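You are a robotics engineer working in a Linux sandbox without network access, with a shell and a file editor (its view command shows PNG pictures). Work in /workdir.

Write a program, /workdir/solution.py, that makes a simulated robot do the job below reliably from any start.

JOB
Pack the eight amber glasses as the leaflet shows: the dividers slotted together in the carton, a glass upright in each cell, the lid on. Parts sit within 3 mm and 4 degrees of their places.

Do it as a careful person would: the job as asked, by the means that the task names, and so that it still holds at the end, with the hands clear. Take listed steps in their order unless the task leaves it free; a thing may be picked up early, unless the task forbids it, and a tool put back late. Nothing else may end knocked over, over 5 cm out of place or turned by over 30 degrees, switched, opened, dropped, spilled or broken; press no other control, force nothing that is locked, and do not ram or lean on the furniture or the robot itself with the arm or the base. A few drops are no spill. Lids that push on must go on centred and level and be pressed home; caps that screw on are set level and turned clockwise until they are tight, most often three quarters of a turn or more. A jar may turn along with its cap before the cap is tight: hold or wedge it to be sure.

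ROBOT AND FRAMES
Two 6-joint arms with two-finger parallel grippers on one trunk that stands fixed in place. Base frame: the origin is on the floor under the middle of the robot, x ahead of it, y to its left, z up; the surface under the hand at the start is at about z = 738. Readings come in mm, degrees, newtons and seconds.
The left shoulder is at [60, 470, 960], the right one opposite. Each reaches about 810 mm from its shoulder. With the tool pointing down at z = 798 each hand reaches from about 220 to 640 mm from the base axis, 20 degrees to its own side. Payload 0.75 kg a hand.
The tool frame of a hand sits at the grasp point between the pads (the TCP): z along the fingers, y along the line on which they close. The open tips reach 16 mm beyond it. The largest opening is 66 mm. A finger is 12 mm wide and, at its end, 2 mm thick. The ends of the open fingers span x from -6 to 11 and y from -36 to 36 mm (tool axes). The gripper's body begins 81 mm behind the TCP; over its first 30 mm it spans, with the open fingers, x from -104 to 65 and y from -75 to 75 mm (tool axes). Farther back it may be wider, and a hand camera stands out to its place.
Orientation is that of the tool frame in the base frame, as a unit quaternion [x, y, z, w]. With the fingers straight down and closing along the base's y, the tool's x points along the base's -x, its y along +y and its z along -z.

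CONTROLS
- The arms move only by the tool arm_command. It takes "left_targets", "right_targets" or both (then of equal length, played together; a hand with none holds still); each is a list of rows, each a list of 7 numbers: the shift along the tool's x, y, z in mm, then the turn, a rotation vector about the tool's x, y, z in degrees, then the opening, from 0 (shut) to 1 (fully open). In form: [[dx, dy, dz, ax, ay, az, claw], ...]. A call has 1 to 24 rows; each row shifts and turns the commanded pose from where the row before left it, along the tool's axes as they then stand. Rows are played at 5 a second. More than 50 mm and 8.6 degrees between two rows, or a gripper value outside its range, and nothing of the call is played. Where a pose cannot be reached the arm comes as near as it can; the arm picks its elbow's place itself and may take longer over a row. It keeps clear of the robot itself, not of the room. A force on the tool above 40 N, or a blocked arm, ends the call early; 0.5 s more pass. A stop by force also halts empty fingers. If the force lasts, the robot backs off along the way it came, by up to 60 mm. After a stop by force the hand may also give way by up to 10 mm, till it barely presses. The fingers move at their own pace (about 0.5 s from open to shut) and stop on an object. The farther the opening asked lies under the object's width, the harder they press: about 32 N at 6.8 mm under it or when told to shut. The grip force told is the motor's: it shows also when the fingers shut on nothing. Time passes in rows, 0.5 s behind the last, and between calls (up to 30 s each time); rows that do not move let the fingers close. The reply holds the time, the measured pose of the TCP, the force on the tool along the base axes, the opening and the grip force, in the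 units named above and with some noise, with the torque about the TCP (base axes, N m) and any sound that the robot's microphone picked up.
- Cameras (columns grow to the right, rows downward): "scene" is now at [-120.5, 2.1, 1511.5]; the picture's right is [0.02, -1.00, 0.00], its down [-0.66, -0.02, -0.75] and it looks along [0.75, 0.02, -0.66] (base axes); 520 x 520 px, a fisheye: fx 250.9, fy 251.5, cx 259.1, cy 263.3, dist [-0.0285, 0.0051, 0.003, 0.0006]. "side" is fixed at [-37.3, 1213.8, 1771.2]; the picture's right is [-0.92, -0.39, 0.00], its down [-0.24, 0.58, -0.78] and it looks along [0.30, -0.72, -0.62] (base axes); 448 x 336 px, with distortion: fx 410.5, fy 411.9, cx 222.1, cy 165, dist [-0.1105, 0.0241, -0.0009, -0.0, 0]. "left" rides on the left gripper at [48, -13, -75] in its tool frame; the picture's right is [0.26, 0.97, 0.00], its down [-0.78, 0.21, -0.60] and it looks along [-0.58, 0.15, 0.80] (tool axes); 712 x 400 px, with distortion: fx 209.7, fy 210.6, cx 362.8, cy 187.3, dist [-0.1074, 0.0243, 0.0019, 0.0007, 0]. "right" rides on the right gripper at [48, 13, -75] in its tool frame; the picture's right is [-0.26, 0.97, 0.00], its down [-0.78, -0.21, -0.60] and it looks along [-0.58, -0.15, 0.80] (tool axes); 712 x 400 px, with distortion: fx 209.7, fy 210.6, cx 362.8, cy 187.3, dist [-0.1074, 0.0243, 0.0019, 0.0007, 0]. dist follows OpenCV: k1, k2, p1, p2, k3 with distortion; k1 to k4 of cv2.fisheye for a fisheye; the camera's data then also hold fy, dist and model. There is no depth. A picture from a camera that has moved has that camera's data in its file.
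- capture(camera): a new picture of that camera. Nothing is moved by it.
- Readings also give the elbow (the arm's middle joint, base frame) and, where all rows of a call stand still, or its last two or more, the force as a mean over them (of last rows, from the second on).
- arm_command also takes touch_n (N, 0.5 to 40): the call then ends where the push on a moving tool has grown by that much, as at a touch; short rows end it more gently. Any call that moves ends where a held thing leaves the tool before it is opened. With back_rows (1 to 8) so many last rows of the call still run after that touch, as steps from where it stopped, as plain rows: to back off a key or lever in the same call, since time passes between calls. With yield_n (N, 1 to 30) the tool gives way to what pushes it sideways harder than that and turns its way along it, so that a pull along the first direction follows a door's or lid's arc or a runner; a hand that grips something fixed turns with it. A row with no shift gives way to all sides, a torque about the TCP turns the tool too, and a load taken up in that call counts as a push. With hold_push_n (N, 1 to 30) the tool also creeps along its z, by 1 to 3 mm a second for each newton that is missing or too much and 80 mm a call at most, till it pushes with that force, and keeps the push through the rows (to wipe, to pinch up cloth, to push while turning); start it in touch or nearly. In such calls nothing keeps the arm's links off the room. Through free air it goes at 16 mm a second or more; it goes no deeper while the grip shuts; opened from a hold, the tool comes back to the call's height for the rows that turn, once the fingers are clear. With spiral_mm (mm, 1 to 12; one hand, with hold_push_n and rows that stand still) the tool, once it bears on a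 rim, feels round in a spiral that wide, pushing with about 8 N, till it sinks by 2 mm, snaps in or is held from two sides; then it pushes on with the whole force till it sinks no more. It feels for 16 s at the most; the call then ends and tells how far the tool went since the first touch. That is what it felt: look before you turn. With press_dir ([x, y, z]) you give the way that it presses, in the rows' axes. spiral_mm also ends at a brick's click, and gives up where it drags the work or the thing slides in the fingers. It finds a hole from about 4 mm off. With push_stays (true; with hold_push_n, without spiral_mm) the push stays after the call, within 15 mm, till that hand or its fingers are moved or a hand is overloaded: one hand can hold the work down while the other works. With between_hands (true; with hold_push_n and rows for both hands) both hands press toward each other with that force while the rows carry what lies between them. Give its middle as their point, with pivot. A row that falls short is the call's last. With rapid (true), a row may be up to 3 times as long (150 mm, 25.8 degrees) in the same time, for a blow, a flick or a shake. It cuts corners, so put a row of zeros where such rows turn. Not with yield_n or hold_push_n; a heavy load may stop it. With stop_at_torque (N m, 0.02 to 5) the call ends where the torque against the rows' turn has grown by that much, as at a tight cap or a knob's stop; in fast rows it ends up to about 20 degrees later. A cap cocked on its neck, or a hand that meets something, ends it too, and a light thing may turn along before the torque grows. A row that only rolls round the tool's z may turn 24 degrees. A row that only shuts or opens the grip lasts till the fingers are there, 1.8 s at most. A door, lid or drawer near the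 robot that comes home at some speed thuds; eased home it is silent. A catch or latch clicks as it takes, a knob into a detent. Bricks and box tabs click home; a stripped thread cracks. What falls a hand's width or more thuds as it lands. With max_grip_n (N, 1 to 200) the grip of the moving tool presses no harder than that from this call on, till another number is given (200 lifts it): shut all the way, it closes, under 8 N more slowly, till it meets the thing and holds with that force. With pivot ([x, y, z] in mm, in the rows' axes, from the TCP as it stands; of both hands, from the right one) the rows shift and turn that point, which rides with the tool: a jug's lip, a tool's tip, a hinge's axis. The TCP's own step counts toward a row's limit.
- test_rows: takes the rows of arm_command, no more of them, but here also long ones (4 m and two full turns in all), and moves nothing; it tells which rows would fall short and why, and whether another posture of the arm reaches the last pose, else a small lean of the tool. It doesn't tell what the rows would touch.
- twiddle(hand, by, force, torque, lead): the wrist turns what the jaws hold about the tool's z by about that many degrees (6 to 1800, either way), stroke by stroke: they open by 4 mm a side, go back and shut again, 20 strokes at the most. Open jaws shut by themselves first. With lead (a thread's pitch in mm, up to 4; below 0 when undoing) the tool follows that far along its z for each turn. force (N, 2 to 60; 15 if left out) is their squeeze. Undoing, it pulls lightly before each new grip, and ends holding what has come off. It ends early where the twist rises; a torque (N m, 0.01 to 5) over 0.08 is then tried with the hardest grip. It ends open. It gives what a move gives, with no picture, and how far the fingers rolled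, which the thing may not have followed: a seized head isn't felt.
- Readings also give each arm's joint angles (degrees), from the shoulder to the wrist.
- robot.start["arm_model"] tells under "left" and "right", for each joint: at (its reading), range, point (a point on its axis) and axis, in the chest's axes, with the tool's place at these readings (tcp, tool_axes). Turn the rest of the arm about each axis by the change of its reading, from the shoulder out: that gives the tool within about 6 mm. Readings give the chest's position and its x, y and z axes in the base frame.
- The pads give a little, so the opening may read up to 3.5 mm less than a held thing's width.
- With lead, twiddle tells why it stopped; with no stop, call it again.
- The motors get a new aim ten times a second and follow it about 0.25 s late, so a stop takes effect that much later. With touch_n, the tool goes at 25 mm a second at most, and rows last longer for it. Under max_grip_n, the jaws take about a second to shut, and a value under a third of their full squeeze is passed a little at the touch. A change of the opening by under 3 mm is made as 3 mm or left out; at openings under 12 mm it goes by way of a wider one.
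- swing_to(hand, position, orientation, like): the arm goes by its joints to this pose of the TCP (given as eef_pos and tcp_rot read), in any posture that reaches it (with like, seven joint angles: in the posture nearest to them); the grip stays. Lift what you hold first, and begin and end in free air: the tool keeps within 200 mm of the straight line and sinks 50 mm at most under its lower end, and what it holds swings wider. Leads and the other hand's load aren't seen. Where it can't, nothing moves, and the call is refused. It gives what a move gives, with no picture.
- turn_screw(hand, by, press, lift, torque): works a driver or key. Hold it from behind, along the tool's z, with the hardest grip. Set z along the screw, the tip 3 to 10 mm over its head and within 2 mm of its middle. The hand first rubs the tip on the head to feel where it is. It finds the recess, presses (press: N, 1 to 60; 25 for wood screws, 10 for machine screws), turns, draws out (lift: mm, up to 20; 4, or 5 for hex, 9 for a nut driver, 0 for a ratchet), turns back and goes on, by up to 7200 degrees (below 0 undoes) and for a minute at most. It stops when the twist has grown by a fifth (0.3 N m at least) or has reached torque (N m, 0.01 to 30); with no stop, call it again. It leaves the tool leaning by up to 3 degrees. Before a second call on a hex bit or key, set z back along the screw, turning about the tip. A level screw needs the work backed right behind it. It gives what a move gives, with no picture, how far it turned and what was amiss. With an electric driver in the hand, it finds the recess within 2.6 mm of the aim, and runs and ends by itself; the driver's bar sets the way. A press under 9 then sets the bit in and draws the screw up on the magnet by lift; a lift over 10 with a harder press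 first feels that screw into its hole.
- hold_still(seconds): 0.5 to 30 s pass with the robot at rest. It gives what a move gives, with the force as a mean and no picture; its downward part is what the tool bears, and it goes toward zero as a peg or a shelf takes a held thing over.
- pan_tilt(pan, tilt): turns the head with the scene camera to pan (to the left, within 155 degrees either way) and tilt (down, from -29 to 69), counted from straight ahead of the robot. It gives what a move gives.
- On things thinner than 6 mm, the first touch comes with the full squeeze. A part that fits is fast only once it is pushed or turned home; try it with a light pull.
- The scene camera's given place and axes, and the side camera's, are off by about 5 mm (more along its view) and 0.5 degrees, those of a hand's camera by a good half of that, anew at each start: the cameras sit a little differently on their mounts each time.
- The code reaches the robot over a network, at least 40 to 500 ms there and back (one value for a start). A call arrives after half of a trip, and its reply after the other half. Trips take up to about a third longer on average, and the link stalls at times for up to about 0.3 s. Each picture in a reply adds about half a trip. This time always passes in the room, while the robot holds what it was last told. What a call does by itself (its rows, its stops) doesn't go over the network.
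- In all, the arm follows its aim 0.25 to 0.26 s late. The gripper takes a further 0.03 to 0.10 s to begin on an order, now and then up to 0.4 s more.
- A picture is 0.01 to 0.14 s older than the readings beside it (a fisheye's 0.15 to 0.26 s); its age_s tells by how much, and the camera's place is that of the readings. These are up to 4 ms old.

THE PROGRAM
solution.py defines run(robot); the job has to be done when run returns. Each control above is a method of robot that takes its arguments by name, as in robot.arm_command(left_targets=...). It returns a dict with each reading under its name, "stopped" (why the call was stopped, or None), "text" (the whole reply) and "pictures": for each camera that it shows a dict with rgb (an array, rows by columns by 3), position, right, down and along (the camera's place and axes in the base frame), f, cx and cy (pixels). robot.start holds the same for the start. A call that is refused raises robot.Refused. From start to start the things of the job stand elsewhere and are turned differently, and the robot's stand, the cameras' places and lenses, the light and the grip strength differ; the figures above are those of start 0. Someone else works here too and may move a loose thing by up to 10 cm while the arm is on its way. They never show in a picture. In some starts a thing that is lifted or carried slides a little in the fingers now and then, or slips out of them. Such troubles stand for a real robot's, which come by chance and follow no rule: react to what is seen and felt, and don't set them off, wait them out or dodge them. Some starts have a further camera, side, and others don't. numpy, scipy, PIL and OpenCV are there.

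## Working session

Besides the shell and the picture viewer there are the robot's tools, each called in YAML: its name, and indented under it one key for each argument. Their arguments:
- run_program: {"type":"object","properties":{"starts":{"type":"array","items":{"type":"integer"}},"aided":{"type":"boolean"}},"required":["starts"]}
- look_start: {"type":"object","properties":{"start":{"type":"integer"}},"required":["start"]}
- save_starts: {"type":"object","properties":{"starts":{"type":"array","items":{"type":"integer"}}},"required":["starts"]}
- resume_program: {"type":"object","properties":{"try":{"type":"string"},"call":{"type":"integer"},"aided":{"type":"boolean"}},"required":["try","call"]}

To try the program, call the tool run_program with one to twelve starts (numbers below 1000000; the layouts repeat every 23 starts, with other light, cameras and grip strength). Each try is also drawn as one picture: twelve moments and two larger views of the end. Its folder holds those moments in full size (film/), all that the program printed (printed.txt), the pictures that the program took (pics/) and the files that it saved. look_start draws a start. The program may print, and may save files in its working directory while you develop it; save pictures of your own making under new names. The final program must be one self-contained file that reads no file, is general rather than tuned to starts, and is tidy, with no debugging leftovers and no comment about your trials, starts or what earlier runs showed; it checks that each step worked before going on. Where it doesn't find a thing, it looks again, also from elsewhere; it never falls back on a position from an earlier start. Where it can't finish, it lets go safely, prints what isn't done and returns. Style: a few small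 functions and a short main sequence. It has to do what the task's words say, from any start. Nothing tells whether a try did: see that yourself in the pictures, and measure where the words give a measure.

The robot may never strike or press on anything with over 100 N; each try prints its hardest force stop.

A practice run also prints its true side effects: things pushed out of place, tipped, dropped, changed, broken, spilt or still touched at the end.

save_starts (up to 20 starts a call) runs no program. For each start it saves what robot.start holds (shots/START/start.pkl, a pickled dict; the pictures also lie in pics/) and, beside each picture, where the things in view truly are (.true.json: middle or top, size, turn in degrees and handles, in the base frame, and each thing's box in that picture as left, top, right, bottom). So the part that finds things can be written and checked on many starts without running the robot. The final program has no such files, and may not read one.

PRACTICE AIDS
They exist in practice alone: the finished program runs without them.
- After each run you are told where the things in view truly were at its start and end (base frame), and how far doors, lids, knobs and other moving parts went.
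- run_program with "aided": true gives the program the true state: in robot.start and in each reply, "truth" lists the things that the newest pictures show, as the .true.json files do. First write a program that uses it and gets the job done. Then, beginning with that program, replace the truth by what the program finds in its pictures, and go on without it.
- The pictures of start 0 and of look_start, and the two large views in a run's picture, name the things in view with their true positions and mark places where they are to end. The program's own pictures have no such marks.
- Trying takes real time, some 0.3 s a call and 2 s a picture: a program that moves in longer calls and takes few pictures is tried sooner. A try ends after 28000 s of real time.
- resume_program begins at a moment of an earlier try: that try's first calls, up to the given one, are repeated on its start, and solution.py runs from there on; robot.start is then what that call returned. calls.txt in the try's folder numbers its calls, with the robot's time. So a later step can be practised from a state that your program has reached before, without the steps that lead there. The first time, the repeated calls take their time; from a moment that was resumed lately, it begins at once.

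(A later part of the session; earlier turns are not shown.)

```bash
cd /workdir && ls && cat src/a_geometry.py src/b_shapes.py src/c_belief.py src/d_view.py
```

```text
__pycache__
bak
build.py
casesA.pkl
casesB.pkl
core.py
core_old.py
dev.py
dg.py
dry.py
e1.py
e2.py
e3.py
e4.py
ed.py
ev.sh
exact.py
f2.pkl
f5.pkl
fit0.py
kin.py
lg.sh
mont.py
ov.py
pics
runs
sh.py
shots
sm.sh
solution.py
sq
src
start0
t1.py
t10.py
t11.py
t12.py
t13.py
t14.py
t15.py
t16.py
t17.py
t18.py
t19.py
t2.py
t20.py
t21.py
t22.py
t23.py
t24.py
t25.py
t26.py
t27.py
t28.py
t29.py
t3.py
t30.py
t31.py
t32.py
t33.py
t34.py
t35.py
t4.py
t5.py
t6.py
t7.py
t8.py
t9.py
v
vis.py
which
x1.py
x2.py
x3.py
"""Packs eight glasses as the leaflet shows: long divider, short dividers, two rows of glasses, lid.

The edges of the known parts are matched in every picture. One Kalman filter keeps the places of
the parts together with the errors of the arms and cameras, so each look also calibrates the robot.
Lengths are in mm, angles in radians, poses are 4 x 4 matrices.
"""
import itertools
from collections import namedtuple
from contextlib import suppress

import cv2
import numpy as np
from scipy.linalg import block_diag, eigh
from scipy.ndimage import gaussian_filter1d
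from scipy.spatial import ConvexHull
from scipy.spatial.transform import Rotation

# ---------------------------------------------------------------- geometry

DEG = np.pi / 180
DOWN = np.diag([-1.0, 1.0, -1.0])
norm = np.linalg.norm


def rot(vector):
    return cv2.Rodrigues(np.array(vector, float))[0]


def rot_y(angle):
    return rot([0, angle, 0])


def rot_z(angle):
    return rot([0, 0, angle])


def rotvec(R):
    return Rotation.from_matrix(R).as_rotvec()


def pose(place=(0, 0, 0), R=None):
    T = np.eye(4)
    T[:3, 3] = place
    if R is not None:
        T[:3, :3] = R
    return T


def flat(x, y, yaw=0.0, z=0.0):
    return pose([x, y, z], rot_z(yaw))


def inv(T):
    return pose(-T[:3, 3] @ T[:3, :3], T[:3, :3].T)


def apply(T, points):
    return np.asarray(points) @ T[:3, :3].T + T[:3, 3]


def twist(six):
    return pose(six[:3], rot(six[3:]))


def untwist(T):
    return np.r_[T[:3, 3], rotvec(T[:3, :3])]


def between(a, b, step):
    """Poses on the straight way from a to b; a degree counts as 6 mm."""
    change = untwist(inv(a) @ b)
    count = int(max(norm(change[:3]), 6 * norm(change[3:]) / DEG) / step) + 1
    return [a @ twist(change * i / count) for i in range(1, count)] + [b]


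def raised(T, height):
    return pose([0, 0, height]) @ T


def wrap(angle, period=2 * np.pi):
    return (angle + period / 2) % period - period / 2


def bearing(vector):
    return np.arctan2(vector[1], vector[0])


def lean(T):
    return np.arccos(np.clip(T[2, 2], -1, 1))


def grid(xs, ys, z=0.0):
    return np.array(list(itertools.product(xs, ys, [z])), float)


def spread(shift, degrees, about=pose()):
    """The root of the covariance of a pose that varies along and about some axes."""
    axes = about[:3, :3]
    moves = np.block([[axes, np.cross(about[:3, 3], axes.T).T], [0 * axes, axes]])
    return moves * np.r_[np.ones(3) * shift, np.ones(3) * degrees * DEG]
# ---------------------------------------------------------------- shapes

BACK, TOP, WALL, AMBER, ROBOT = range(5)        # what a line of sight can end on
FLOOR, RIM, LEDGE = 4.0, 60.0, 26.7             # heights in the carton
GLASS_HEIGHT, GLASS_FOOT, GLASS_RIM = 80.0, 18.7, 21.5
DIVIDER_HEIGHT, PITCH = 52.0, 60.0
LID_HEIGHT, HANDLE_TOP = 64.0, 89.3


def corners(a, b, z, x=0, y=0):
    return [(x + a, y + b, z), (x - a, y + b, z), (x - a, y - b, z), (x + a, y - b, z)]


def box(a, b, low, high, x=0, y=0):
    return corners(a, b, low, x, y) + corners(a, b, high, x, y)


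def loop(points):
    return list(zip(points, points[1:] + points[:1]))


def box_lines(a, b, low, high):
    under, over = corners(a, b, low), corners(a, b, high)
    return loop(under) + loop(over) + list(zip(under, over))


def plate(profile, half):
    return [(x, y, z) for y in (half, -half) for x, z in profile]


def plate_lines(profile, half):
    points, n = plate(profile, half), len(profile)
    return loop(points[:n]) + loop(points[n:]) + list(zip(points[:n], points[n:]))


def circle(radius, z, angles):
    return np.c_[radius * np.cos(angles), radius * np.sin(angles), np.full(len(angles), z)]


def along(lines, step):
    """Points and directions at even steps along line segments."""
    points, directions = [np.zeros((0, 3))], [np.zeros((0, 3))]
    for a, b in np.array(lines, float):
        n = max(1, round(norm(b - a) / step))
        points.append(a + np.outer((np.arange(n) + 0.5) / n, b - a))
        directions.append(np.tile((b - a) / norm(b - a), (n, 1)))
    return np.vstack(points), np.vstack(directions)


class Shape:
    """A union of convex solids, and the edges of it that show in a picture."""

    def __init__(self, solids, lines=(), tones=None, step=3.0):
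        self.solids = [np.array(solid, float) for solid in solids]
        self.planes = [np.unique(ConvexHull(s).equations.round(4), axis=0) for s in self.solids]
        self.tones = tones or [WALL] * len(solids)
        self.lines, self.step = np.reshape(lines, (-1, 2, 3)), step
        self.points, self.directions = along(lines, step)
        self.vertices = np.vstack(self.solids)
        self.middle = (self.vertices.min(0) + self.vertices.max(0)) / 2
        self.radius = norm(self.vertices - self.middle, axis=1).max()

    def edges(self, eye):
        return self.points, self.directions

    def samples(self, outward):
        """A few edge points of the shape, grown or shrunk by so much."""
        points = self.points[np.linspace(0, len(self.points) - 1, 64).astype(int)]
        return self.middle + (points - self.middle) * np.maximum(0, 1 + 2 * outward / np.ptp(self.vertices, axis=0))

    def distance(self, points):
        return np.min([(points @ p[:, :3].T + p[:, 3]).max(-1) for p in self.planes], axis=0)

    def cast(self, eye, rays):
        """For each solid: how far along each ray it is met, the normal there, and its tone."""
        for planes, tone in zip(self.planes, self.tones):
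            rate = rays @ planes[:, :3].T + 1e-9
            t = -(planes[:, :3] @ eye + planes[:, 3] + 0.15) / rate
            enter = np.where(rate < 0, t, -np.inf)
            first, last = enter.max(1), np.where(rate > 0, t, np.inf).min(1)
            yield np.where((first < last) & (first > 0), first, np.inf), planes[enter.argmax(1), :3], tone


class Tumbler(Shape):
    """A glass: its outline depends on where it is seen from."""

    def __init__(self):
        rings = self.rings(np.arange(12) * 30 * DEG)
        super().__init__([np.vstack(rings)], list(zip(*rings)), [AMBER], step=2.0)

    def edges(self, eye):
        angles = np.arange(60) * 6 * DEG
        radius = GLASS_FOOT + (GLASS_RIM - GLASS_FOOT) * eye[2] / GLASS_HEIGHT
        half = np.arccos(min(1.0, radius / (norm(eye[:2]) + 1e-6)))
        sides = bearing(eye) + np.array([-half, half] if half else [])
        points, directions = along(list(zip(*self.rings(sides))), self.step)
        return np.vstack([*self.rings(angles), points]), np.vstack(2 * [circle(1, 0, angles + 90 * DEG)] + [directions])

    @staticmethod
    def rings(angles):
        return circle(GLASS_FOOT, 0, angles), circle(GLASS_RIM, GLASS_HEIGHT, angles)


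def carton_shape():
    inner, neck, band, bevel = (118.4, 58.4), (122.4, 62.4), (127.1, 67.1), 58.2
    solids = [box(*band, 0, FLOOR)]
    for rings in ([(inner, 0), (inner, bevel), (np.add(inner, 2), RIM), (neck, bevel), (neck, 0)],
                  [(inner, 0), (inner, LEDGE), (band, LEDGE), (band, 0)]):
        sides = zip(*[loop(corners(*size, z)) for size, z in rings])
        solids += [np.reshape(side, (-1, 3)) for side in sides]
    return Shape(solids, box_lines(*band, 0, LEDGE) + box_lines(*neck, LEDGE, bevel)
                 + loop(corners(*inner, bevel)) + loop(corners(*inner, FLOOR)))


def divider_shape(half, slots, open_up):
    def level(depth):
        return DIVIDER_HEIGHT - depth if open_up else depth

    mouth, bevel, root, corner, back = (level(depth) for depth in (0, 3.5, 26.5, 49, DIVIDER_HEIGHT))
    tabs, left = [], [(-half, root), (-half, mouth)]
    for x in slots:
        tabs.append(left + [(x - 5.5, mouth), (x - 2.6, bevel), (x - 2.6, root)])
        left = [(x + 2.6, root), (x + 2.6, bevel), (x + 5.5, mouth)]
    tabs.append(left + [(half, mouth), (half, root)])
    spine = [(half, corner), (half - 3, back), (3 - half, back), (-half, corner)]
    solids = tabs + [spine + [(-half, root), (half, root)]]
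    return Shape([plate(s, 2.05) for s in solids], plate_lines(sum(tabs, []) + spine, 2.05), step=2.0)


def lid_shape():
    bar = box(32, 8.6, HANDLE_TOP - 8, HANDLE_TOP)
    legs = [plate([(32 * s, HANDLE_TOP), (28 * s, HANDLE_TOP - 8), (38 * s, LID_HEIGHT), (47 * s, LID_HEIGHT)], 8.6)
            for s in (1, -1)]
    return Shape([box(127.2, 67.4, 0, LID_HEIGHT), bar, *legs],
                 box_lines(127.2, 67.4, 0, LID_HEIGHT) + loop(corners(28, 8.6, HANDLE_TOP))[::2],
                 [WALL, BACK, BACK, BACK])


def finger_shape(side):
    tip = [(8.2, 0.5, 16.2), (-1.3, 0.3, 15.9), (8.3, 2.1, 16.2), (-1.3, 2, 15.9)]
    knee = [(19.8, 5.4, -39), (19.6, 23.2, -36.6), (-19, 23.2, -36.6), (-24.6, 6.7, -50.3)]
    heel = [(x, y, z) for x, z in ((27, -46), (26, -56), (-25, -58)) for y in (7, 26)]
    solids = [tip + knee, knee + heel, box(20, 11, -85, -58, 0, 19)]
    lines = np.array([(tip[0], tip[1]), (tip[1], knee[3]), (tip[2], knee[1])])
    return Shape([np.array(s) * [1, side, 1] for s in solids], lines * [1, side, 1], [ROBOT] * 3, step=1.0)


def group_shape(*members):
    return Shape([apply(T, solid) for shape, T in members for solid in shape.solids],
                 np.vstack([apply(T, shape.lines) for shape, T in members]))


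def robot_shape(*solids):
    return Shape(solids, tones=[ROBOT] * len(solids))


CARTON, LID, GLASS = carton_shape(), lid_shape(), Tumbler()
LONG, SHORT = divider_shape(117.4, (-PITCH, 0, PITCH), True), divider_shape(57.5, (0,), False)
PLATFORM = Shape([box(181, 700, 0, 835)], tones=[BACK])
BLOCK = Shape([box(40, 64, 0, 22)], box_lines(40, 64, 0, 22))
RACKED = [(shape, flat(0, y, z=8)) for shape, y in ((LONG, -48), (SHORT, -16), (SHORT, 16), (SHORT, 48))]
# ---------------------------------------------------------------- what is known


class Belief:
    """Mean and covariance of the small corrections to all frames."""

    def __init__(self):
        self.x, self.P, self.frames = np.zeros(0), np.zeros((0, 0)), []

    def add(self, frame, sigma):
        self.frames.append(frame)
        self.x = np.r_[self.x, np.zeros(len(sigma))]
        self.P = block_diag(self.P, sigma @ sigma.T)
        return np.arange(len(self.x) - len(sigma), len(self.x))

    def relation(self, a, b):
        """The pose of frame b in frame a, and its derivative by the corrections, in b's axes."""
        seen = b.seen_from(a)
        back, slope = inv(seen), np.zeros((6, len(self.x)))
        for frame in set(a.chain()) ^ set(b.chain()):
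            for i in frame.index:
                self.x[i] += 1e-3
                slope[:, i] = untwist(back @ b.seen_from(a)) / 1e-3
                self.x[i] -= 1e-3
        return seen, slope

    def fuse(self, a, b, measured, information):
        """Takes in a measurement of the pose of b in a."""
        before = self.x.copy()
        for _ in range(2):
            seen, G = self.relation(a, b)
            gain = self.P @ G.T @ np.linalg.solve(np.eye(6) + information @ G @ self.P @ G.T, information)
            self.x = before + gain @ (untwist(inv(seen) @ measured) + G @ (self.x - before))
        self.P = self.P - gain @ G @ self.P
        self.P = (self.P + self.P.T) / 2


class Frame:
    """A part, link or camera: a pose on its parent, known to within a spread."""

    def __init__(self, belief, parent, anchor, sigma=np.zeros((0, 0)), shape=None):
        self.belief, self.parent, self.anchor, self.shape = belief, parent, anchor, shape
        self.index, self.lost = belief.add(self, sigma), False

    def local(self):
        return self.anchor @ twist(self.belief.x[self.index]) if len(self.index) else self.anchor

    def pose(self):
        return self.parent.pose() @ self.local() if self.parent else self.local()

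    def middle(self):
        return apply(self.pose(), self.shape.middle)

    def seen_from(self, other):
        return inv(other.pose()) @ self.pose()

    def chain(self):
        return [self] + (self.parent.chain() if self.parent else [])

    def known(self):
        return not any(frame.lost for frame in self.chain())

    def contents(self):
        return [frame for frame in self.belief.frames if frame.parent is self and not frame.lost]

    def loosen(self, sigma, keep=1.0):
        """Allows for a move of this size that nobody saw."""
        i, belief = self.index, self.belief
        belief.x[i] *= keep
        belief.P[i] *= keep
        belief.P[:, i] *= keep
        belief.P[np.ix_(i, i)] += sigma @ sigma.T

    def attach(self, parent, sigma, anchor=None):
        self.anchor = self.seen_from(parent) if anchor is None else anchor
        self.parent, self.lost = parent, False
        self.loosen(sigma, keep=0.0)
# ---------------------------------------------------------------- pictures

TABLE_HEIGHT = 740.0
TABLE_X, TABLE_Y = (225, 860), (-740, 560)      # the part of the table that is searched
SEEN = 0.17                                     # the share of its edges by which a thing counts as seen

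Fit = namedtuple("Fit", "support evidence pose information")


def warmth(rgb, brightness=0.0):
    """High on card and amber glass, about zero on the table."""
    return (rgb[..., 0] - rgb[..., 2]) / (np.maximum(rgb.sum(-1), brightness) + 20)


def ramp(value, low, high):
    return np.clip((value - low) / (high - low), 0, 1)


def agreement(tone, other, colour, other_colour):
    """How well the colours beside an edge suit the surfaces that should be there."""
    tone, other = tone[:, None], other[:, None]
    card = (tone == TOP) | (tone == WALL)
    behind = warmth(other_colour, colour.sum(-1))
    warmer = ramp(warmth(colour) - behind, 0.01, 0.08) * (1 - 0.6 * ramp(behind, 0.1, 0.2))
    brighter = colour.sum(-1) > other_colour.sum(-1)
    fit = np.where(card, ramp(warmth(colour), 0.03, 0.12), 1.0)
    fit *= np.where((card | (tone == AMBER)) & (other == BACK), warmer, 1.0)
    fit *= np.where(((tone == TOP) | (tone == AMBER)) & (other == WALL) & ~brighter, 0.3, 1.0)
    return fit * ~((tone == ROBOT) & brighter)


def climb(A, offsets, weights, share, start, widths, tries):
    """The most likely pose, in units of its spread, given the edges found beside each model point."""
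    Z = start + np.random.default_rng(0).normal(size=(tries, 6)) * (np.arange(tries) > 0)[:, None]
    outer = (A[:, :, None] * A[:, None, :]).reshape(-1, 36)
    for width in widths:
        for _ in range(3):
            miss = offsets - ((Z - start) @ A.T)[..., None]
            hit = weights * np.exp(-0.5 * (miss / width) ** 2)
            miss = np.take_along_axis(miss, hit.argmax(2)[..., None], 2)[..., 0]
            hit = hit.max(2)
            W = share * hit / (hit + 0.15) / width ** 2
            H = (W @ outer).reshape(-1, 6, 6) + np.eye(6)
            Z = Z + np.linalg.solve(H, ((W * miss) @ A - Z)[..., None])[..., 0]
        best = np.argsort(0.5 * (Z ** 2).sum(1) - hit @ share)[:max(1, len(Z) // 3)]
        Z = Z[best]
    return Z[0], hit[best[0]], H[best[0]] - np.eye(6)


def camera_pose(picture):
    axes = np.array([picture["right"], picture["down"], picture["along"]]).T
    return pose(picture["position"], rot(rotvec(axes)))


class Camera(Frame):
    """A camera on its mount. Its colours are balanced so that the table is grey."""

    def __init__(self, belief, parent, picture, sigma):
        mount = inv(parent.pose()) @ camera_pose(picture) if parent else camera_pose(picture)
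        super().__init__(belief, parent, mount, sigma)
        self.gains = np.ones(3)
        view = View(picture, self)
        table = apply(inv(self.pose()), grid(range(*TABLE_X, 10), range(*TABLE_Y, 10), TABLE_HEIGHT))
        colours = view.image.reshape(-1, 3)[view.lookup(table[view.covers(table)])]
        colours = colours[colours.sum(1) > 0.6 * np.percentile(view.image.sum(2), 85)]
        if len(colours) > 30:
            grey = colours[np.argsort(warmth(colours))[len(colours) // 6:len(colours) // 2]].mean(0)
            self.gains = grey.mean() / grey


class View:
    """One picture, and the matching of known shapes in it."""

    def __init__(self, picture, camera):
        self.lens, self.camera, self.belief = picture, camera, camera.belief
        self.image = (picture["rgb"] * camera.gains).astype(np.float32)

    def project(self, points):
        lens, k = self.lens, self.lens["dist"]
        depth = np.maximum(points[..., 2], 1e-3)
        x, y = points[..., 0] / depth, points[..., 1] / depth
        r2 = x * x + y * y + 1e-12
        if lens["model"] == "fisheye":
            angle = np.arctan(np.sqrt(r2))
            scale = angle * np.polyval([*k[::-1], 1], angle ** 2) / np.sqrt(r2)
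            u, v = x * scale, y * scale
        else:
            scale = np.polyval([k[4], k[1], k[0], 1], r2)
            u = x * scale + 2 * k[2] * x * y + k[3] * (r2 + 2 * x * x)
            v = y * scale + 2 * k[3] * x * y + k[2] * (r2 + 2 * y * y)
        return np.stack([lens["f"] * u + lens["cx"], lens["fy"] * v + lens["cy"]], -1)

    def covers(self, points):
        pixels = self.project(points)
        return (points[..., 2] > norm(points[..., :2], axis=-1) / 2.0) & np.all(
            (pixels > 4) & (pixels < np.array(self.image.shape[1::-1]) - 5), axis=-1)

    def lookup(self, points):
        """The number of the pixel that shows each point, or 0."""
        return (self.project(points).clip(0, 1e4).round() @ [1, self.image.shape[1]] * self.covers(points)).astype(int)

    def colours(self, pixels):
        return cv2.remap(self.image, pixels.astype(np.float32), None, cv2.INTER_LINEAR,
                         borderMode=cv2.BORDER_REPLICATE)

    def scene(self):
        return {frame: frame.seen_from(self.camera) for frame in self.belief.frames if frame.shape and frame.known()}

    def cast(self, scene, rays):
        """How far along each ray the first known surface lies, and its tone."""
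        up = self.camera.pose()[2, :3]
        depth, tones = np.full(len(rays), np.inf), np.full(len(rays), BACK)
        units = rays / norm(rays, axis=1)[:, None]
        for frame, T in scene.items():
            middle = apply(T, frame.shape.middle)
            near = np.flatnonzero(middle @ middle - (units @ middle) ** 2 < frame.shape.radius ** 2)
            for t, normals, tone in frame.shape.cast(inv(T)[:3, 3], rays[near] @ T[:3, :3]) if len(near) else ():
                first = t < depth[near]
                depth[near[first]] = t[first]
                tones[near[first]] = np.where((tone == WALL) & (normals[first] @ (up @ T[:3, :3]) > 0.5), TOP, tone)
        return depth, tones

    def outline(self, scene, thing, spacing):
        """Visible edge points: pixel, normal, its derivative by the pose, length, tones on both sides."""
        T = scene[thing]
        local, directions = thing.shape.edges(inv(T)[:3, 3])
        points = apply(T, local)
        pixels = self.project(points)
        slope = np.stack([self.project(points + 0.1 * axis) - pixels for axis in np.eye(3)], 2) / 0.1
        tangents = np.einsum("nij,nj->ni", slope, directions @ T[:3, :3].T)
        lengths = norm(tangents, axis=1) + 1e-9
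        normals = tangents[:, ::-1] * [1, -1] / lengths[:, None]
        lengths = lengths * thing.shape.step * self.covers(points)
        keep = np.diff(np.cumsum(lengths) // spacing, prepend=0) > 0
        local, points, pixels, slope, normals = (a[keep] for a in (local, points, pixels, slope, normals))
        aside = np.einsum("nij,nj->ni", np.linalg.pinv(slope), normals)
        depth, tones = self.cast(scene, np.vstack([points + aside * px for px in (0, -1.2, 1.2, -5, 5)]))
        tones = tones.reshape(5, -1)
        seen = depth[:len(points)] > 1
        if ROBOT not in thing.shape.tones:
            seen &= np.all(tones != ROBOT, axis=0)
        push = np.einsum("ni,nij->nj", normals, slope) @ T[:3, :3]
        return [a[seen] for a in (pixels, normals, np.c_[push, np.cross(local, push)],
                                  np.maximum(lengths[keep], spacing), tones[1], tones[2])]

    def crossings(self, pixels, normals, before, after, reach):
        """The clearest edges within reach along each normal: their offsets and weights."""
        steps = np.arange(-reach - 4, reach + 4.1, 0.5)
        line = pixels[:, None] + steps[:, None] * normals[:, None]
        strips = [self.colours(line + i * normals[:, None, ::-1] * [-1, 1]) for i in range(-2, 3)]
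        colours, slope = np.tensordot([np.ones(5) / 5, np.arange(-2, 3) / 10], strips, 1)
        change = 2 * norm(gaussian_filter1d(colours, 1.4, axis=1, order=1), axis=2)
        skew = norm(gaussian_filter1d(slope, 1.4, axis=1), axis=2) / (change + 1e-6)
        low, high = np.roll(colours, 3, 1), np.roll(colours, -3, 1)
        left, right = np.roll(change, 1, 1), np.roll(change, -1, 1)
        weights = ((change > left) & (change >= right) & (np.abs(steps) <= reach)) * change ** 2 / (change ** 2 + 40)
        weights *= ramp(skew, 0.55, 0.2) * agreement(before, after, low, high) * agreement(after, before, high, low)
        offsets = steps + 0.25 * (left - right) / np.minimum(left + right - 2 * change, -1e-6)
        best = np.argsort(-weights, 1)[:, :3 + reach // 8]
        return np.take_along_axis(offsets, best, 1), np.take_along_axis(weights, best, 1)

    def match(self, thing):
        """Fits a thing's edges. The support is the share of them found, in the direction that has the least."""
        expected, G = self.belief.relation(self.camera, thing)
        L = np.linalg.cholesky(G @ self.belief.P @ G.T + spread(0.15, 0.05) ** 2)
        scene, z = self.scene(), np.zeros(6)
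        for stage, spacing in enumerate((5, 3, 3)):
            scene[thing] = expected @ twist(L @ z)
            pixels, normals, J, lengths, before, after = self.outline(scene, thing, spacing)
            if len(pixels) < 6:
                return Fit(0.0, 0.0, expected, None)
            doubt = np.percentile(norm(J @ L, axis=1), 80)
            reach = int(np.clip(doubt * (3, 0.6, 0)[stage] + 4, 4, 60))
            widths = np.geomspace(max(1.3, reach / 5), max(0.9, reach / 20), 4 - stage)
            share = lengths / 3 * np.where(before == after, 0.3, 1.0)
            offsets, weights = self.crossings(pixels, normals, before, after, reach)
            z, hit, H = climb(J @ L, offsets, weights, share, z, widths, 1 if stage == 2 else 2 * reach)
        shift = J[:, :3] / norm(J[:, :3], axis=1)[:, None]
        mean, ballast = hit @ share / share.sum(), 0.04 * share.sum() * np.eye(3)
        support = eigh((shift.T * share * hit) @ shift + mean * ballast, (shift.T * share) @ shift + ballast)[0][0]
        H = H + 1e-3 * np.eye(6)
        measured = expected @ twist(L @ (z + np.linalg.solve(H + 0.5 * np.eye(6), z)))
        noise = L @ np.linalg.inv(H) @ L.T * (1 + share.sum() / 60) + spread(0.1, 0.03) ** 2
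        self.trace = pixels, hit  #DEV
        evidence = np.log(4 * np.sqrt(abs(support * mean)) + 0.1) / (1 + 20 / share.sum())
        return Fit(support, evidence, measured, np.linalg.inv(noise))

    def find(self, thing):
        """Updates the belief from a thing's edges, if they are there."""
        fit = self.match(thing)
        if fit.support > SEEN:
            self.belief.fuse(self.camera, thing, fit.pose, fit.information)
        return fit

    def bare(self, points):
        """The share of these points of the base frame at which plain table shows."""
        points = apply(inv(self.camera.pose()), points)
        points = points[self.covers(points) & (self.cast(self.scene(), points)[1] != ROBOT)]
        colours = self.image.reshape(-1, 3)[self.lookup(points)]
        colours = colours[colours.sum(1) > 0.5 * np.percentile(self.image.sum(2), 85)]
        return np.sum(warmth(colours) < 0.05) / (len(colours) + 10)

    def guesses(self, shape, rests):
        """Poses of a shape that cover warm pixels which no known thing explains, with their scores."""
        warm = ramp(warmth(cv2.GaussianBlur(self.image, (0, 0), 0.7)), 0.04, 0.16)
        fresh = warm.copy()
        for frame, T in self.scene().items():
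            points = apply(T, frame.shape.points)
            if ROBOT not in frame.shape.tones and self.covers(points).any():
                pixels = self.project(points[self.covers(points)]).round().astype(np.int32)
                cv2.fillConvexPoly(fresh, cv2.convexHull(pixels), 0)
        likely = cv2.dilate(fresh, np.ones((5, 5))).ravel() > 0.3
        warm, fresh, eye = warm.ravel(), fresh.ravel(), inv(self.camera.pose())
        warm[0] = fresh[0] = likely[0] = 0
        step, found = 2 + shape.radius / 25, []
        shifts = grid(np.arange(*TABLE_X, step), np.arange(*TABLE_Y, step))
        for rest in rests:
            inner, outer = (apply(rest, shape.samples(outward)) for outward in (-3, 8))
            near = shifts[likely[self.lookup(apply(eye, shifts + inner.mean(0)))]][:, None]
            near = near[fresh[self.lookup(apply(eye, near + inner[::13]))].mean(1) > 0.3]
            inner, outer = (self.lookup(apply(eye, near + points)) for points in (inner, outer))
            scores = (warm[inner] + 0.5 * fresh[inner] - 0.7 * warm[outer]).mean(1)
            found += [(scores[i], pose(near[i, 0]) @ rest) for i in np.argsort(-scores)[:1000 // len(rests)]]
        return found
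```

```bash
cd /workdir && cat src/e_arm.py src/f_bench.py
```

```text
# ---------------------------------------------------------------- arms

UPPER_ARM, FOREARM, HAND = np.array([59.55, 0, 300.0]), 300.0, 199.8
FULL_OPENING, CARRYING_HEIGHT = 66.0, 185.0
PAD = np.array([3.4, 0, 15.0])                               # the middle of the fingertips, in the tool's axes
LOWEST = np.array([-100, -28, 28, -150, 16, -165]) * DEG     # the joints' working range
HIGHEST = np.array([100, 66, 161, 150, 118, 165]) * DEG
RESERVE = np.array([5, 3.5, 5, 5, 8, 3]) * DEG               # how much farther they go if nothing else will do
SAG = np.array([0, -0.75, -0.45, 0, 0, 0]) * DEG             # how far the command has to lead each soft joint
FRICTION = np.array([14, 54, 40, 10, 15, 11]) / 100 * DEG    # and how much more in the way that it turns
RUN_UP = np.array([35, -90, -55, 30, 145, 30]) / 100 * DEG
PLATFORM_EDGE = grid([205], range(-700, 700, 10), 840)       # the front of the robot's own body


class Trouble(Exception):
    """A step did not go as planned."""


def forward(q):
    """Poses of the upper arm, the forearm and the tool, from the shoulder."""
    upper = rot_z(q[0]) @ rot_y(q[1])
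    fore = upper @ rot_y(q[2])
    tool = fore @ rot_z(q[3]) @ rot_y(q[4]) @ rot_z(q[5])
    elbow = upper @ UPPER_ARM
    return pose(R=upper), pose(elbow, fore), pose(elbow + FOREARM * fore[:, 2] + HAND * tool[:, 2], tool)


def backward(T):
    """Joint angles for a tool pose; the elbow comes out straight where it is too far."""
    wrist = T[:3, 3] - HAND * T[:3, 2]
    upper, crook = norm(UPPER_ARM), np.arctan2(UPPER_ARM[0], UPPER_ARM[2])
    bend = np.arccos(np.clip((wrist @ wrist - upper ** 2 - FOREARM ** 2) / (2 * upper * FOREARM), -1, 1))
    shoulder = (np.arctan2(norm(wrist[:2]), wrist[2]) - crook
                - np.arctan2(FOREARM * np.sin(bend), upper + FOREARM * np.cos(bend)))
    M = (rot_z(bearing(wrist)) @ rot_y(shoulder + bend + crook)).T @ T[:3, :3]
    return np.array([bearing(wrist), shoulder, bend + crook,
                     bearing(M[:, 2]), lean(M), np.arctan2(M[2, 1], -M[2, 0])])


def grasp(point, degrees):
    """The tool with its fingertips at a point, slanted from straight down toward +x."""
    return pose(point, rot_y(-degrees * DEG) @ DOWN) @ pose(-PAD)


class Joints(Frame):
    """The tool on its shoulder. Its corrections are the joints' offsets and their sag."""

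    def __init__(self, belief, shoulder):
        super().__init__(belief, shoulder, None, np.diag([0.8, 1.2, 1.2, 2.5, 2.5, 2.5, 0.5, 0.5, 0.5]) * DEG)
        self.read = np.zeros(6)

    def error(self, q):
        x = self.belief.x[self.index]
        upper, fore, hand = np.sin([q[1] + 0.2, q[1] + q[2], q[1] + q[2] + q[4] * np.cos(q[3])])
        return x[:6] + [0, x[6] * (upper + 0.6 * fore), x[7] * fore, 0, x[8] * hand, 0]

    def local(self):
        return forward(self.read + self.error(self.read))[2]


class Arm:
    """One arm with its gripper and camera. Goals are true tool poses in the base frame."""

    def __init__(self, robot, belief, side):
        self.robot, self.side, self.sign = robot, side, 1 if side == "right" else -1
        self.shoulder = np.add(robot.start["chest position"], robot.start["arm_model"][side]["point"][1])
        self.base = Frame(belief, None, pose(self.shoulder), spread(1.0, 0.2))
        self.joints = Joints(belief, self.base)
        flange = Frame(belief, self.joints, pose(), spread(1.5, 0.4))
        self.tool = Frame(belief, flange, pose(), spread(0.4, 0.1), robot_shape(
            box(22, 75, -105, -81), box(25, 25, -215, -105), box(45, 36, -150, -104, -60),
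            box(13, 12, -100, -77, 53, 13 * self.sign)))
        self.links = [Frame(belief, self.base, pose(), shape=robot_shape(solid))
                      for solid in (box(55, 35, 0, 325, 30), box(28, 35, -25, 325))]
        self.fingers = [Frame(belief, self.tool, pose(), shape=finger_shape(s)) for s in (1, -1)]
        self.slack, self.opening = np.zeros(6), FULL_OPENING
        self.note(robot.start)
        self.restart()
        self.camera = Camera(belief, self.tool, robot.start["pictures"][side], spread([2.2, 2.2, 4], 0.3))
        view = View(robot.start["pictures"][side], self.camera)
        for finger in self.fingers[::-self.sign]:
            if view.match(finger).support > 0.7:
                view.find(finger)

    def note(self, reply):
        """Takes in the readings, refining the rounded joint angles by the tool's pose."""
        self.width = reply[self.side + "_width"]
        self.reading = pose(reply[self.side + "_eef_pos"],
                            Rotation.from_quat(reply[self.side + "_tcp_rot"]).as_matrix())
        q = np.delete(reply[self.side + "_joint angles"], 2) * DEG * [self.sign, 1, 1, self.sign, 1, self.sign]
        tool = forward(q)[2]
        turn = rot(rotvec(self.reading[:3, :3] @ tool[:3, :3].T) / 2)
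        self.joints.read = backward(pose(self.reading[:3, 3] - self.shoulder, turn @ tool[:3, :3]))
        for link, T in zip(self.links, forward(q)):
            link.anchor = T
        for finger, s in zip(self.fingers, (1, -1)):
            finger.anchor = pose([0, s * self.width / 2, 0])

    def restart(self):
        """Takes the measured pose for the commanded one, as at the start and after a stop."""
        self.command, self.aim, self.trim = self.reading, self.joints.read, pose()

    def nominal(self, q):
        return pose(self.shoulder) @ forward(q)[2]

    def angles(self, goal):
        q = backward(inv(self.base.pose()) @ goal @ inv(self.tool.parent.local() @ self.tool.local()))
        return q - self.joints.error(q - self.joints.error(q))

    def margin(self, goal):
        """How far the joints stay within their working range at a goal; -1 uses up their reserve."""
        q = backward(pose(-self.shoulder) @ goal)
        x, _, z = apply(goal, [0, 0, -HAND]) - PLATFORM_EDGE[0]
        return min(*np.minimum(q - LOWEST, HIGHEST - q) / RESERVE, max(x - 65, z - 125) / 8)

    def clearance(self, goal, opening, obstacles, table):
        """The gap between the gripper at a goal and the nearest of some points; none if it meets the table."""
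        points = apply(inv(goal), obstacles)
        points = np.vstack([points[norm(points - [0, 0, -90], axis=1) < 150], [0, 0, 100]])
        parts = [(self.tool.shape, 0, 3)] + [(f.shape, s * opening / 2, 0) for f, s in zip(self.fingers, (1, -1))]
        if any(apply(goal, shape.vertices + [0, y, 0])[:, 2].min() < table + 3 + 2 * pad for shape, y, pad in parts):
            return 0.0
        return min(shape.distance(points - [0, y, 0]).min() - pad for shape, y, pad in parts)

    def sweep(self, a, b):
        """Poses from a to b at even steps of the joints, which keeps these within their range."""
        first, last = (backward(pose(-self.shoulder) @ T) for T in (a, b))
        steps = np.linspace(first, last, 2 + int(np.abs(last - first).max() / (15 * DEG)))
        return [a] + [self.nominal(q) for q in steps[1:-1]] + [b]

    def play(self, commands, **options):
        rows = []
        for command in commands:
            for T in between(self.command, command, 48):
                step = untwist(inv(self.command) @ T)
                rows.append(np.r_[step[:3], step[3:] / DEG, self.opening / FULL_OPENING].tolist())
                self.command = T
        for first in range(0, len(rows), 24):
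            reply = self.robot.arm_command(**{self.side + "_targets": rows[first:first + 24]}, **options)
            self.note(reply)
            if reply["stopped"] or "out of reach" in reply["text"]:
                self.restart()
                raise Trouble(f"the {self.side} arm was stopped: {reply['stopped'] or 'out of reach'}")

    def lead(self, aim):
        """The command that brings the joints from the last aim to this one, against their weight and friction."""
        self.slack, self.aim = np.clip(self.slack + aim - self.aim, -0.15 * DEG, 0.15 * DEG), aim
        load = [1, 0.3 + np.sin(aim[1] + 0.2) + 0.6 * np.sin(aim[1] + aim[2]), 1, 1, 1, 1]
        return self.trim @ self.nominal(aim + load * (SAG + FRICTION * np.sign(self.slack)))

    def move(self, *goals, step=35.0, free=True):
        """Goes through the goals in straight lines. If it ends in free air, its error trims the next commands."""
        start = self.tool.pose()
        commands = [self.lead(self.angles(T)) for a, b in zip((start,) + goals, goals) for T in between(a, b, step)]
        gone = untwist(inv(start) @ goals[-1])
        keep = np.exp(-norm(gone[:3]) / 400 - norm(gone[3:]))
        self.tool.loosen(spread(0.5, 0.12) * np.sqrt(1 - keep ** 2), keep)
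        self.play(commands + commands[-1:])
        if free:
            reached = self.nominal(self.joints.read)
            shift, turn = untwist(inv(reached) @ self.nominal(self.aim)).reshape(2, 3)
            self.trim = self.trim @ reached @ pose(shift * ramp(norm(shift), -2, 4), rot(0.4 * turn)) @ inv(reached)

    def settle(self, goal, point, within):
        """Lowers a point that rides with the tool onto its place, if need be again, with a run-up in every joint."""
        q, path = self.angles(goal), [raised(goal, 5), goal]
        run_up = goal @ inv(self.nominal(q)) @ self.nominal(q + RUN_UP)
        told = []  #DEV
        for goals in [path] + 5 * [[run_up, run_up, *path]]:
            self.move(*goals, step=3)
            told += [(apply(self.tool.pose(), point) - apply(goal, point)).round(1)]  #DEV
            if norm((apply(self.tool.pose(), point) - apply(goal, point)) * [1, 1, 0.4]) < within:
                break
        log("  settle", *told)  #DEV

    def grip(self, opening, **options):
        self.opening = opening
        self.play([self.command] * 2, **options)

    def holds(self, width):
        return abs(self.width - width) < min(0.6 * width, 3.3)

    def look(self):
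        return View(self.robot.capture(camera=self.side)["pictures"][self.side], self.camera)
# ---------------------------------------------------------------- the things on the table

ON_ITS_SIDE = pose([-GLASS_HEIGHT / 2, 0, GLASS_FOOT - 0.5], rot_y(87.7 * DEG))
UPTURNED = pose([0, 0, GLASS_HEIGHT], DOWN)
FACE_DOWN = pose([0, 0, 2], rot([90 * DEG, 0, 0]))


def resting_poses(thing, fallen):
    """The ways in which a thing may rest on the table."""
    if thing.shape is GLASS:
        return [pose()] + fallen * [UPTURNED, *(flat(0, 0, yaw * DEG) @ ON_ITS_SIDE for yaw in range(0, 360, 15))]
    rest = FACE_DOWN if thing.shape in (LONG, SHORT) else pose()
    turns = np.arange(-90, 90 if thing.shape in (CARTON, LID) else 270, 6) * DEG
    return [flat(0, 0, bearing(thing.pose()[:, 0]) + turn) @ rest for turn in turns]


def sliding(thing, shift):
    """The spread of a thing that has slid on what bears it, or between the pads that hold it."""
    axes, middle, size = inv(thing.local()), thing.shape.middle, thing.shape.radius
    if thing.parent.shape and ROBOT in thing.parent.shape.tones:
        play = 0.08 if thing.shape in (LONG, SHORT) else 0.28
        sigma = spread([1, play, 1], [play, min(1.2, 120 / size), play], axes @ pose(PAD))
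    elif thing.parent.shape is BLOCK:
        sigma = spread([1, 0.1, 0.02], [0.25, 0, 40 / size], pose(middle))
    elif thing.parent.shape is CARTON and thing.shape in (LONG, SHORT):
        sigma = spread([0.1, 0.5, 0.02], [0.04, 0, 40 / size], pose(middle))
    else:
        sigma = spread([1, 1, 0.02], [0, 0, 50 / size], pose(middle, axes[:3, :3]))
    sigma[5] *= thing.shape is not GLASS
    return shift * sigma


class Bench:
    """The robot, the things of the job, and the ways of looking for them."""

    def __init__(self, robot):
        self.robot, self.belief, self.head = robot, Belief(), None
        self.sides = itertools.cycle((15, 0, -15))
        self.arms = [Arm(robot, self.belief, side) for side in ("right", "left")]
        self.table = Frame(self.belief, None, pose([0, 0, TABLE_HEIGHT]), spread([0, 0, 9], 0))
        self.things = [Frame(self.belief, self.table, pose(), spread(0, 0), shape)
                       for shape in [CARTON, LID, BLOCK, LONG] + 3 * [SHORT] + 8 * [GLASS]]
        self.carton, self.lid, self.rack = self.things[:3]
        self.dividers, self.glasses = self.things[3:7], self.things[7:]
        for thing in self.things:
            thing.lost = True
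        for divider, (_, place) in zip(self.dividers, RACKED):
            divider.attach(self.rack, spread([1.5, 0.5, 0.3], [1.5, 0.1, 0.4]), place)
        self.platform = Frame(self.belief, None, pose(), shape=PLATFORM)
        robot.pan_tilt(pan=0, tilt=50)

    def aloft(self, T, height=CARRYING_HEIGHT):
        return raised(T, max(0, self.table.pose()[2, 3] + height - apply(T, PAD)[2]))

    def travel(self, arm, goal):
        arm.move(*map(self.aloft, arm.sweep(self.aloft(arm.tool.pose()), self.aloft(goal))), goal)

    def park(self, arm):
        home = pose(arm.shoulder + [220, 20 * arm.sign, 110], DOWN)
        if norm((arm.tool.pose() - home)[:3, 3]) > 30:
            self.travel(arm, home)

    def obstacles(self, but):
        return np.vstack([PLATFORM_EDGE] + [apply(thing.pose(), thing.shape.points[::2])
                                            for thing in self.things if but not in thing.chain()])

    def follow(self, views, thing):
        """Measures a thing, weighing whether it has stayed or slid; true if it is seen."""
        belief, outcomes = self.belief, []
        before = belief.x, belief.P
        was = thing.local()  #DEV
        for slid, order in [(False, views)] + [(True, order) for order in itertools.permutations(views)]:
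            belief.x, belief.P = map(np.copy, before)
            thing.loosen(sliding(thing, 6 * slid))
            fits = [view.find(thing) for view in order]
            seen = max(fit.support for fit in fits) > SEEN * (1 + slid)
            outcomes.append((seen, sum(fit.evidence - 0.17 * slid for fit in fits), belief.x, belief.P))
            outcomes[-1][2].flags.writeable = True; self.notes[id(belief.x)] = "SLID " * slid + "/".join(f"{f.support * 100:.0f}" for f in fits)  #DEV
        seen, _, belief.x, belief.P = max(outcomes, key=lambda outcome: outcome[:2])
        self.told += [f"{name(thing)} {self.notes[id(belief.x)]} e" + ",".join(f"{o[1] * 100:.0f}" for o in outcomes) + f" {six(inv(was) @ thing.local())}" * (thing is not self.carton or "SLID" in self.notes[id(belief.x)])]  #DEV
        if not seen:
            belief.x, belief.P = before
        return seen

    def measure(self, views, wanted):
        """Measures what is near the hand cameras, and gives those of the wanted things that are not seen."""
        missing = set()
        self.told, self.notes = [], {}  #DEV
        for thing in filter(Frame.known, self.things):
            if thing not in wanted:
                for view in views:
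                    if norm(thing.seen_from(view.camera)[:3, 3]) < 150 + 2.5 * thing.shape.radius:
                        view.find(thing)
                        self.told += [f"{name(thing)[0]}{view.last.support * 100:.0f}"] * bool(view.last.support)  #DEV
            elif not self.follow(views, thing):
                missing.add(thing)
        log(" see", *self.told)  #DEV
        return missing

    def report(self, missing):
        for thing in missing - set(self.in_hand()):
            thing.lost = thing.parent not in missing
        if missing:
            raise Trouble("a part is not where it should be")

    def look(self, arms, *wanted):
        """Measures things with the hand cameras. What sits in the rack or the carton may be hidden."""
        missing = self.measure([arm.look() for arm in arms], wanted)
        self.report(missing.difference(self.rack.contents(), self.carton.contents()))

    def locate(self, thing, view, near=None):
        """Searches a picture for a thing: as it stands at the start, or however it rests near a place."""
        members = [thing] + thing.contents()
        shape = group_shape(*[(m.shape, m.seen_from(thing)) for m in members]) if thing is self.rack else thing.shape
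        table, last_seen, tried = self.table.pose(), thing.pose(), []

        def alike(a, b):
            return norm(apply(a, shape.middle) - apply(b, shape.middle)) < 0.6 * shape.radius and (
                thing in (self.carton, self.lid) or norm(untwist(inv(a) @ b)[3:]) < 35 * DEG)

        def remoteness(T):
            return 0 if near is None else max(0, norm((apply(T, shape.middle) - near)[:2]) - 120) / 800

        def assume(T):
            thing.attach(self.table, spread(0.2, 0), inv(table) @ T)
            thing.loosen(sliding(thing, 10))

        thing.lost = True
        guesses = view.guesses(shape, [table @ rest for rest in resting_poses(thing, near is not None)])
        for score, T in sorted([(score - remoteness(T), T) for score, T in guesses], key=lambda guess: -guess[0]):
            if score > 0.7 and len(tried) < 4 and not any(alike(T, other) for _, other in tried):
                assume(T)
                support = np.average([view.match(m).support for m in members], 0, [m.shape.radius for m in members])
                tried.append((score + support, T))
        score, T = max(tried, key=lambda guess: guess[0], default=(0, None))
        log("locate", name(thing), [round(float(t[0]), 2) for t in tried], six(T) if tried else "")  #DEV
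        found = score > (1.0 if thing is self.rack else 1.4)
        assume(T if found else last_seen)
        thing.lost = not found
        for member in members if found else ():
            view.find(member)

    def review(self):
        """Looks over the table, and searches for whatever is no longer where it was."""
        picture, first = self.robot.capture(camera="scene")["pictures"]["scene"], self.head is None
        self.head = self.head or Camera(self.belief, None, picture, spread([5, 5, 8], 0.5))
        view = View(picture, self.head)
        for thing in self.table.contents():
            if view.bare(apply(thing.pose(), thing.shape.samples(-8))) > (0.6 if thing.shape is GLASS else 0.3):
                log("gone", name(thing), six(thing.pose()))  #DEV
                thing.lost = True
            else:
                view.find(thing)
        lost = {thing: thing.middle() for thing in self.things if thing.lost}
        for thing, last_seen in lost.items():
            self.locate(thing, view, None if first else last_seen)
        for thing, last_seen in lost.items():
            if thing.lost or thing.shape is GLASS and not first:
                self.search(thing, [last_seen] if thing.lost else [thing.middle(), last_seen])

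    def lookout(self, arm, place, swing, steep=False):
        """A tool pose from which the hand's camera overlooks a place."""
        aim = flat(*place[:2], bearing(place - arm.shoulder) + swing * DEG, self.table.pose()[2, 3])
        stands = [(110, 5), (70, 0), (140, 20), (200, 35), (20, 0), (260, 40), (340, 45), (420, 50)]
        poses = [aim @ grasp([-back, 0, 150], tilt) for back, tilt in steep * [(10, 0), (40, 15), (80, 30)]]
        poses += [aim @ grasp([-back, 0, 195], tilt) for back, tilt in stands]
        return max(poses, key=lambda T: min(arm.margin(T), arm.margin(self.aloft(T)), 0))

    def peer(self, thing, place, steep):
        """Searches round one place with a hand camera, each time from another side; true if the thing is found."""
        arm, other = sorted(self.arms, key=lambda a: (bool(self.load(a)), norm(a.shoulder - place)))
        T, thing.lost = self.lookout(arm, place, next(self.sides), steep), True
        if arm.margin(T) > 0:
            self.park(other)
            self.travel(arm, T)
            view = arm.look()
            self.measure([view], [])
            self.locate(thing, view, place)
        return not thing.lost

    def search(self, thing, likely):
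        """Looks for a thing at its likely places, then all over the table, and takes a second look at it."""
        places = sorted(grid([380, 620], [-450, -150, 100, 350]), key=lambda place: norm((place - likely[-1])[:2]))
        for place in likely + places:
            if self.peer(thing, place, False) and self.peer(thing, thing.middle(), thing.shape is GLASS):
                break

    def complete(self):
        return not any(thing.lost for thing in self.things)

    def in_hand(self):
        return list(filter(None, map(self.load, self.arms)))

    def load(self, arm):
        return next((thing for thing in self.things if thing.parent is arm.tool and not thing.lost), None)
```

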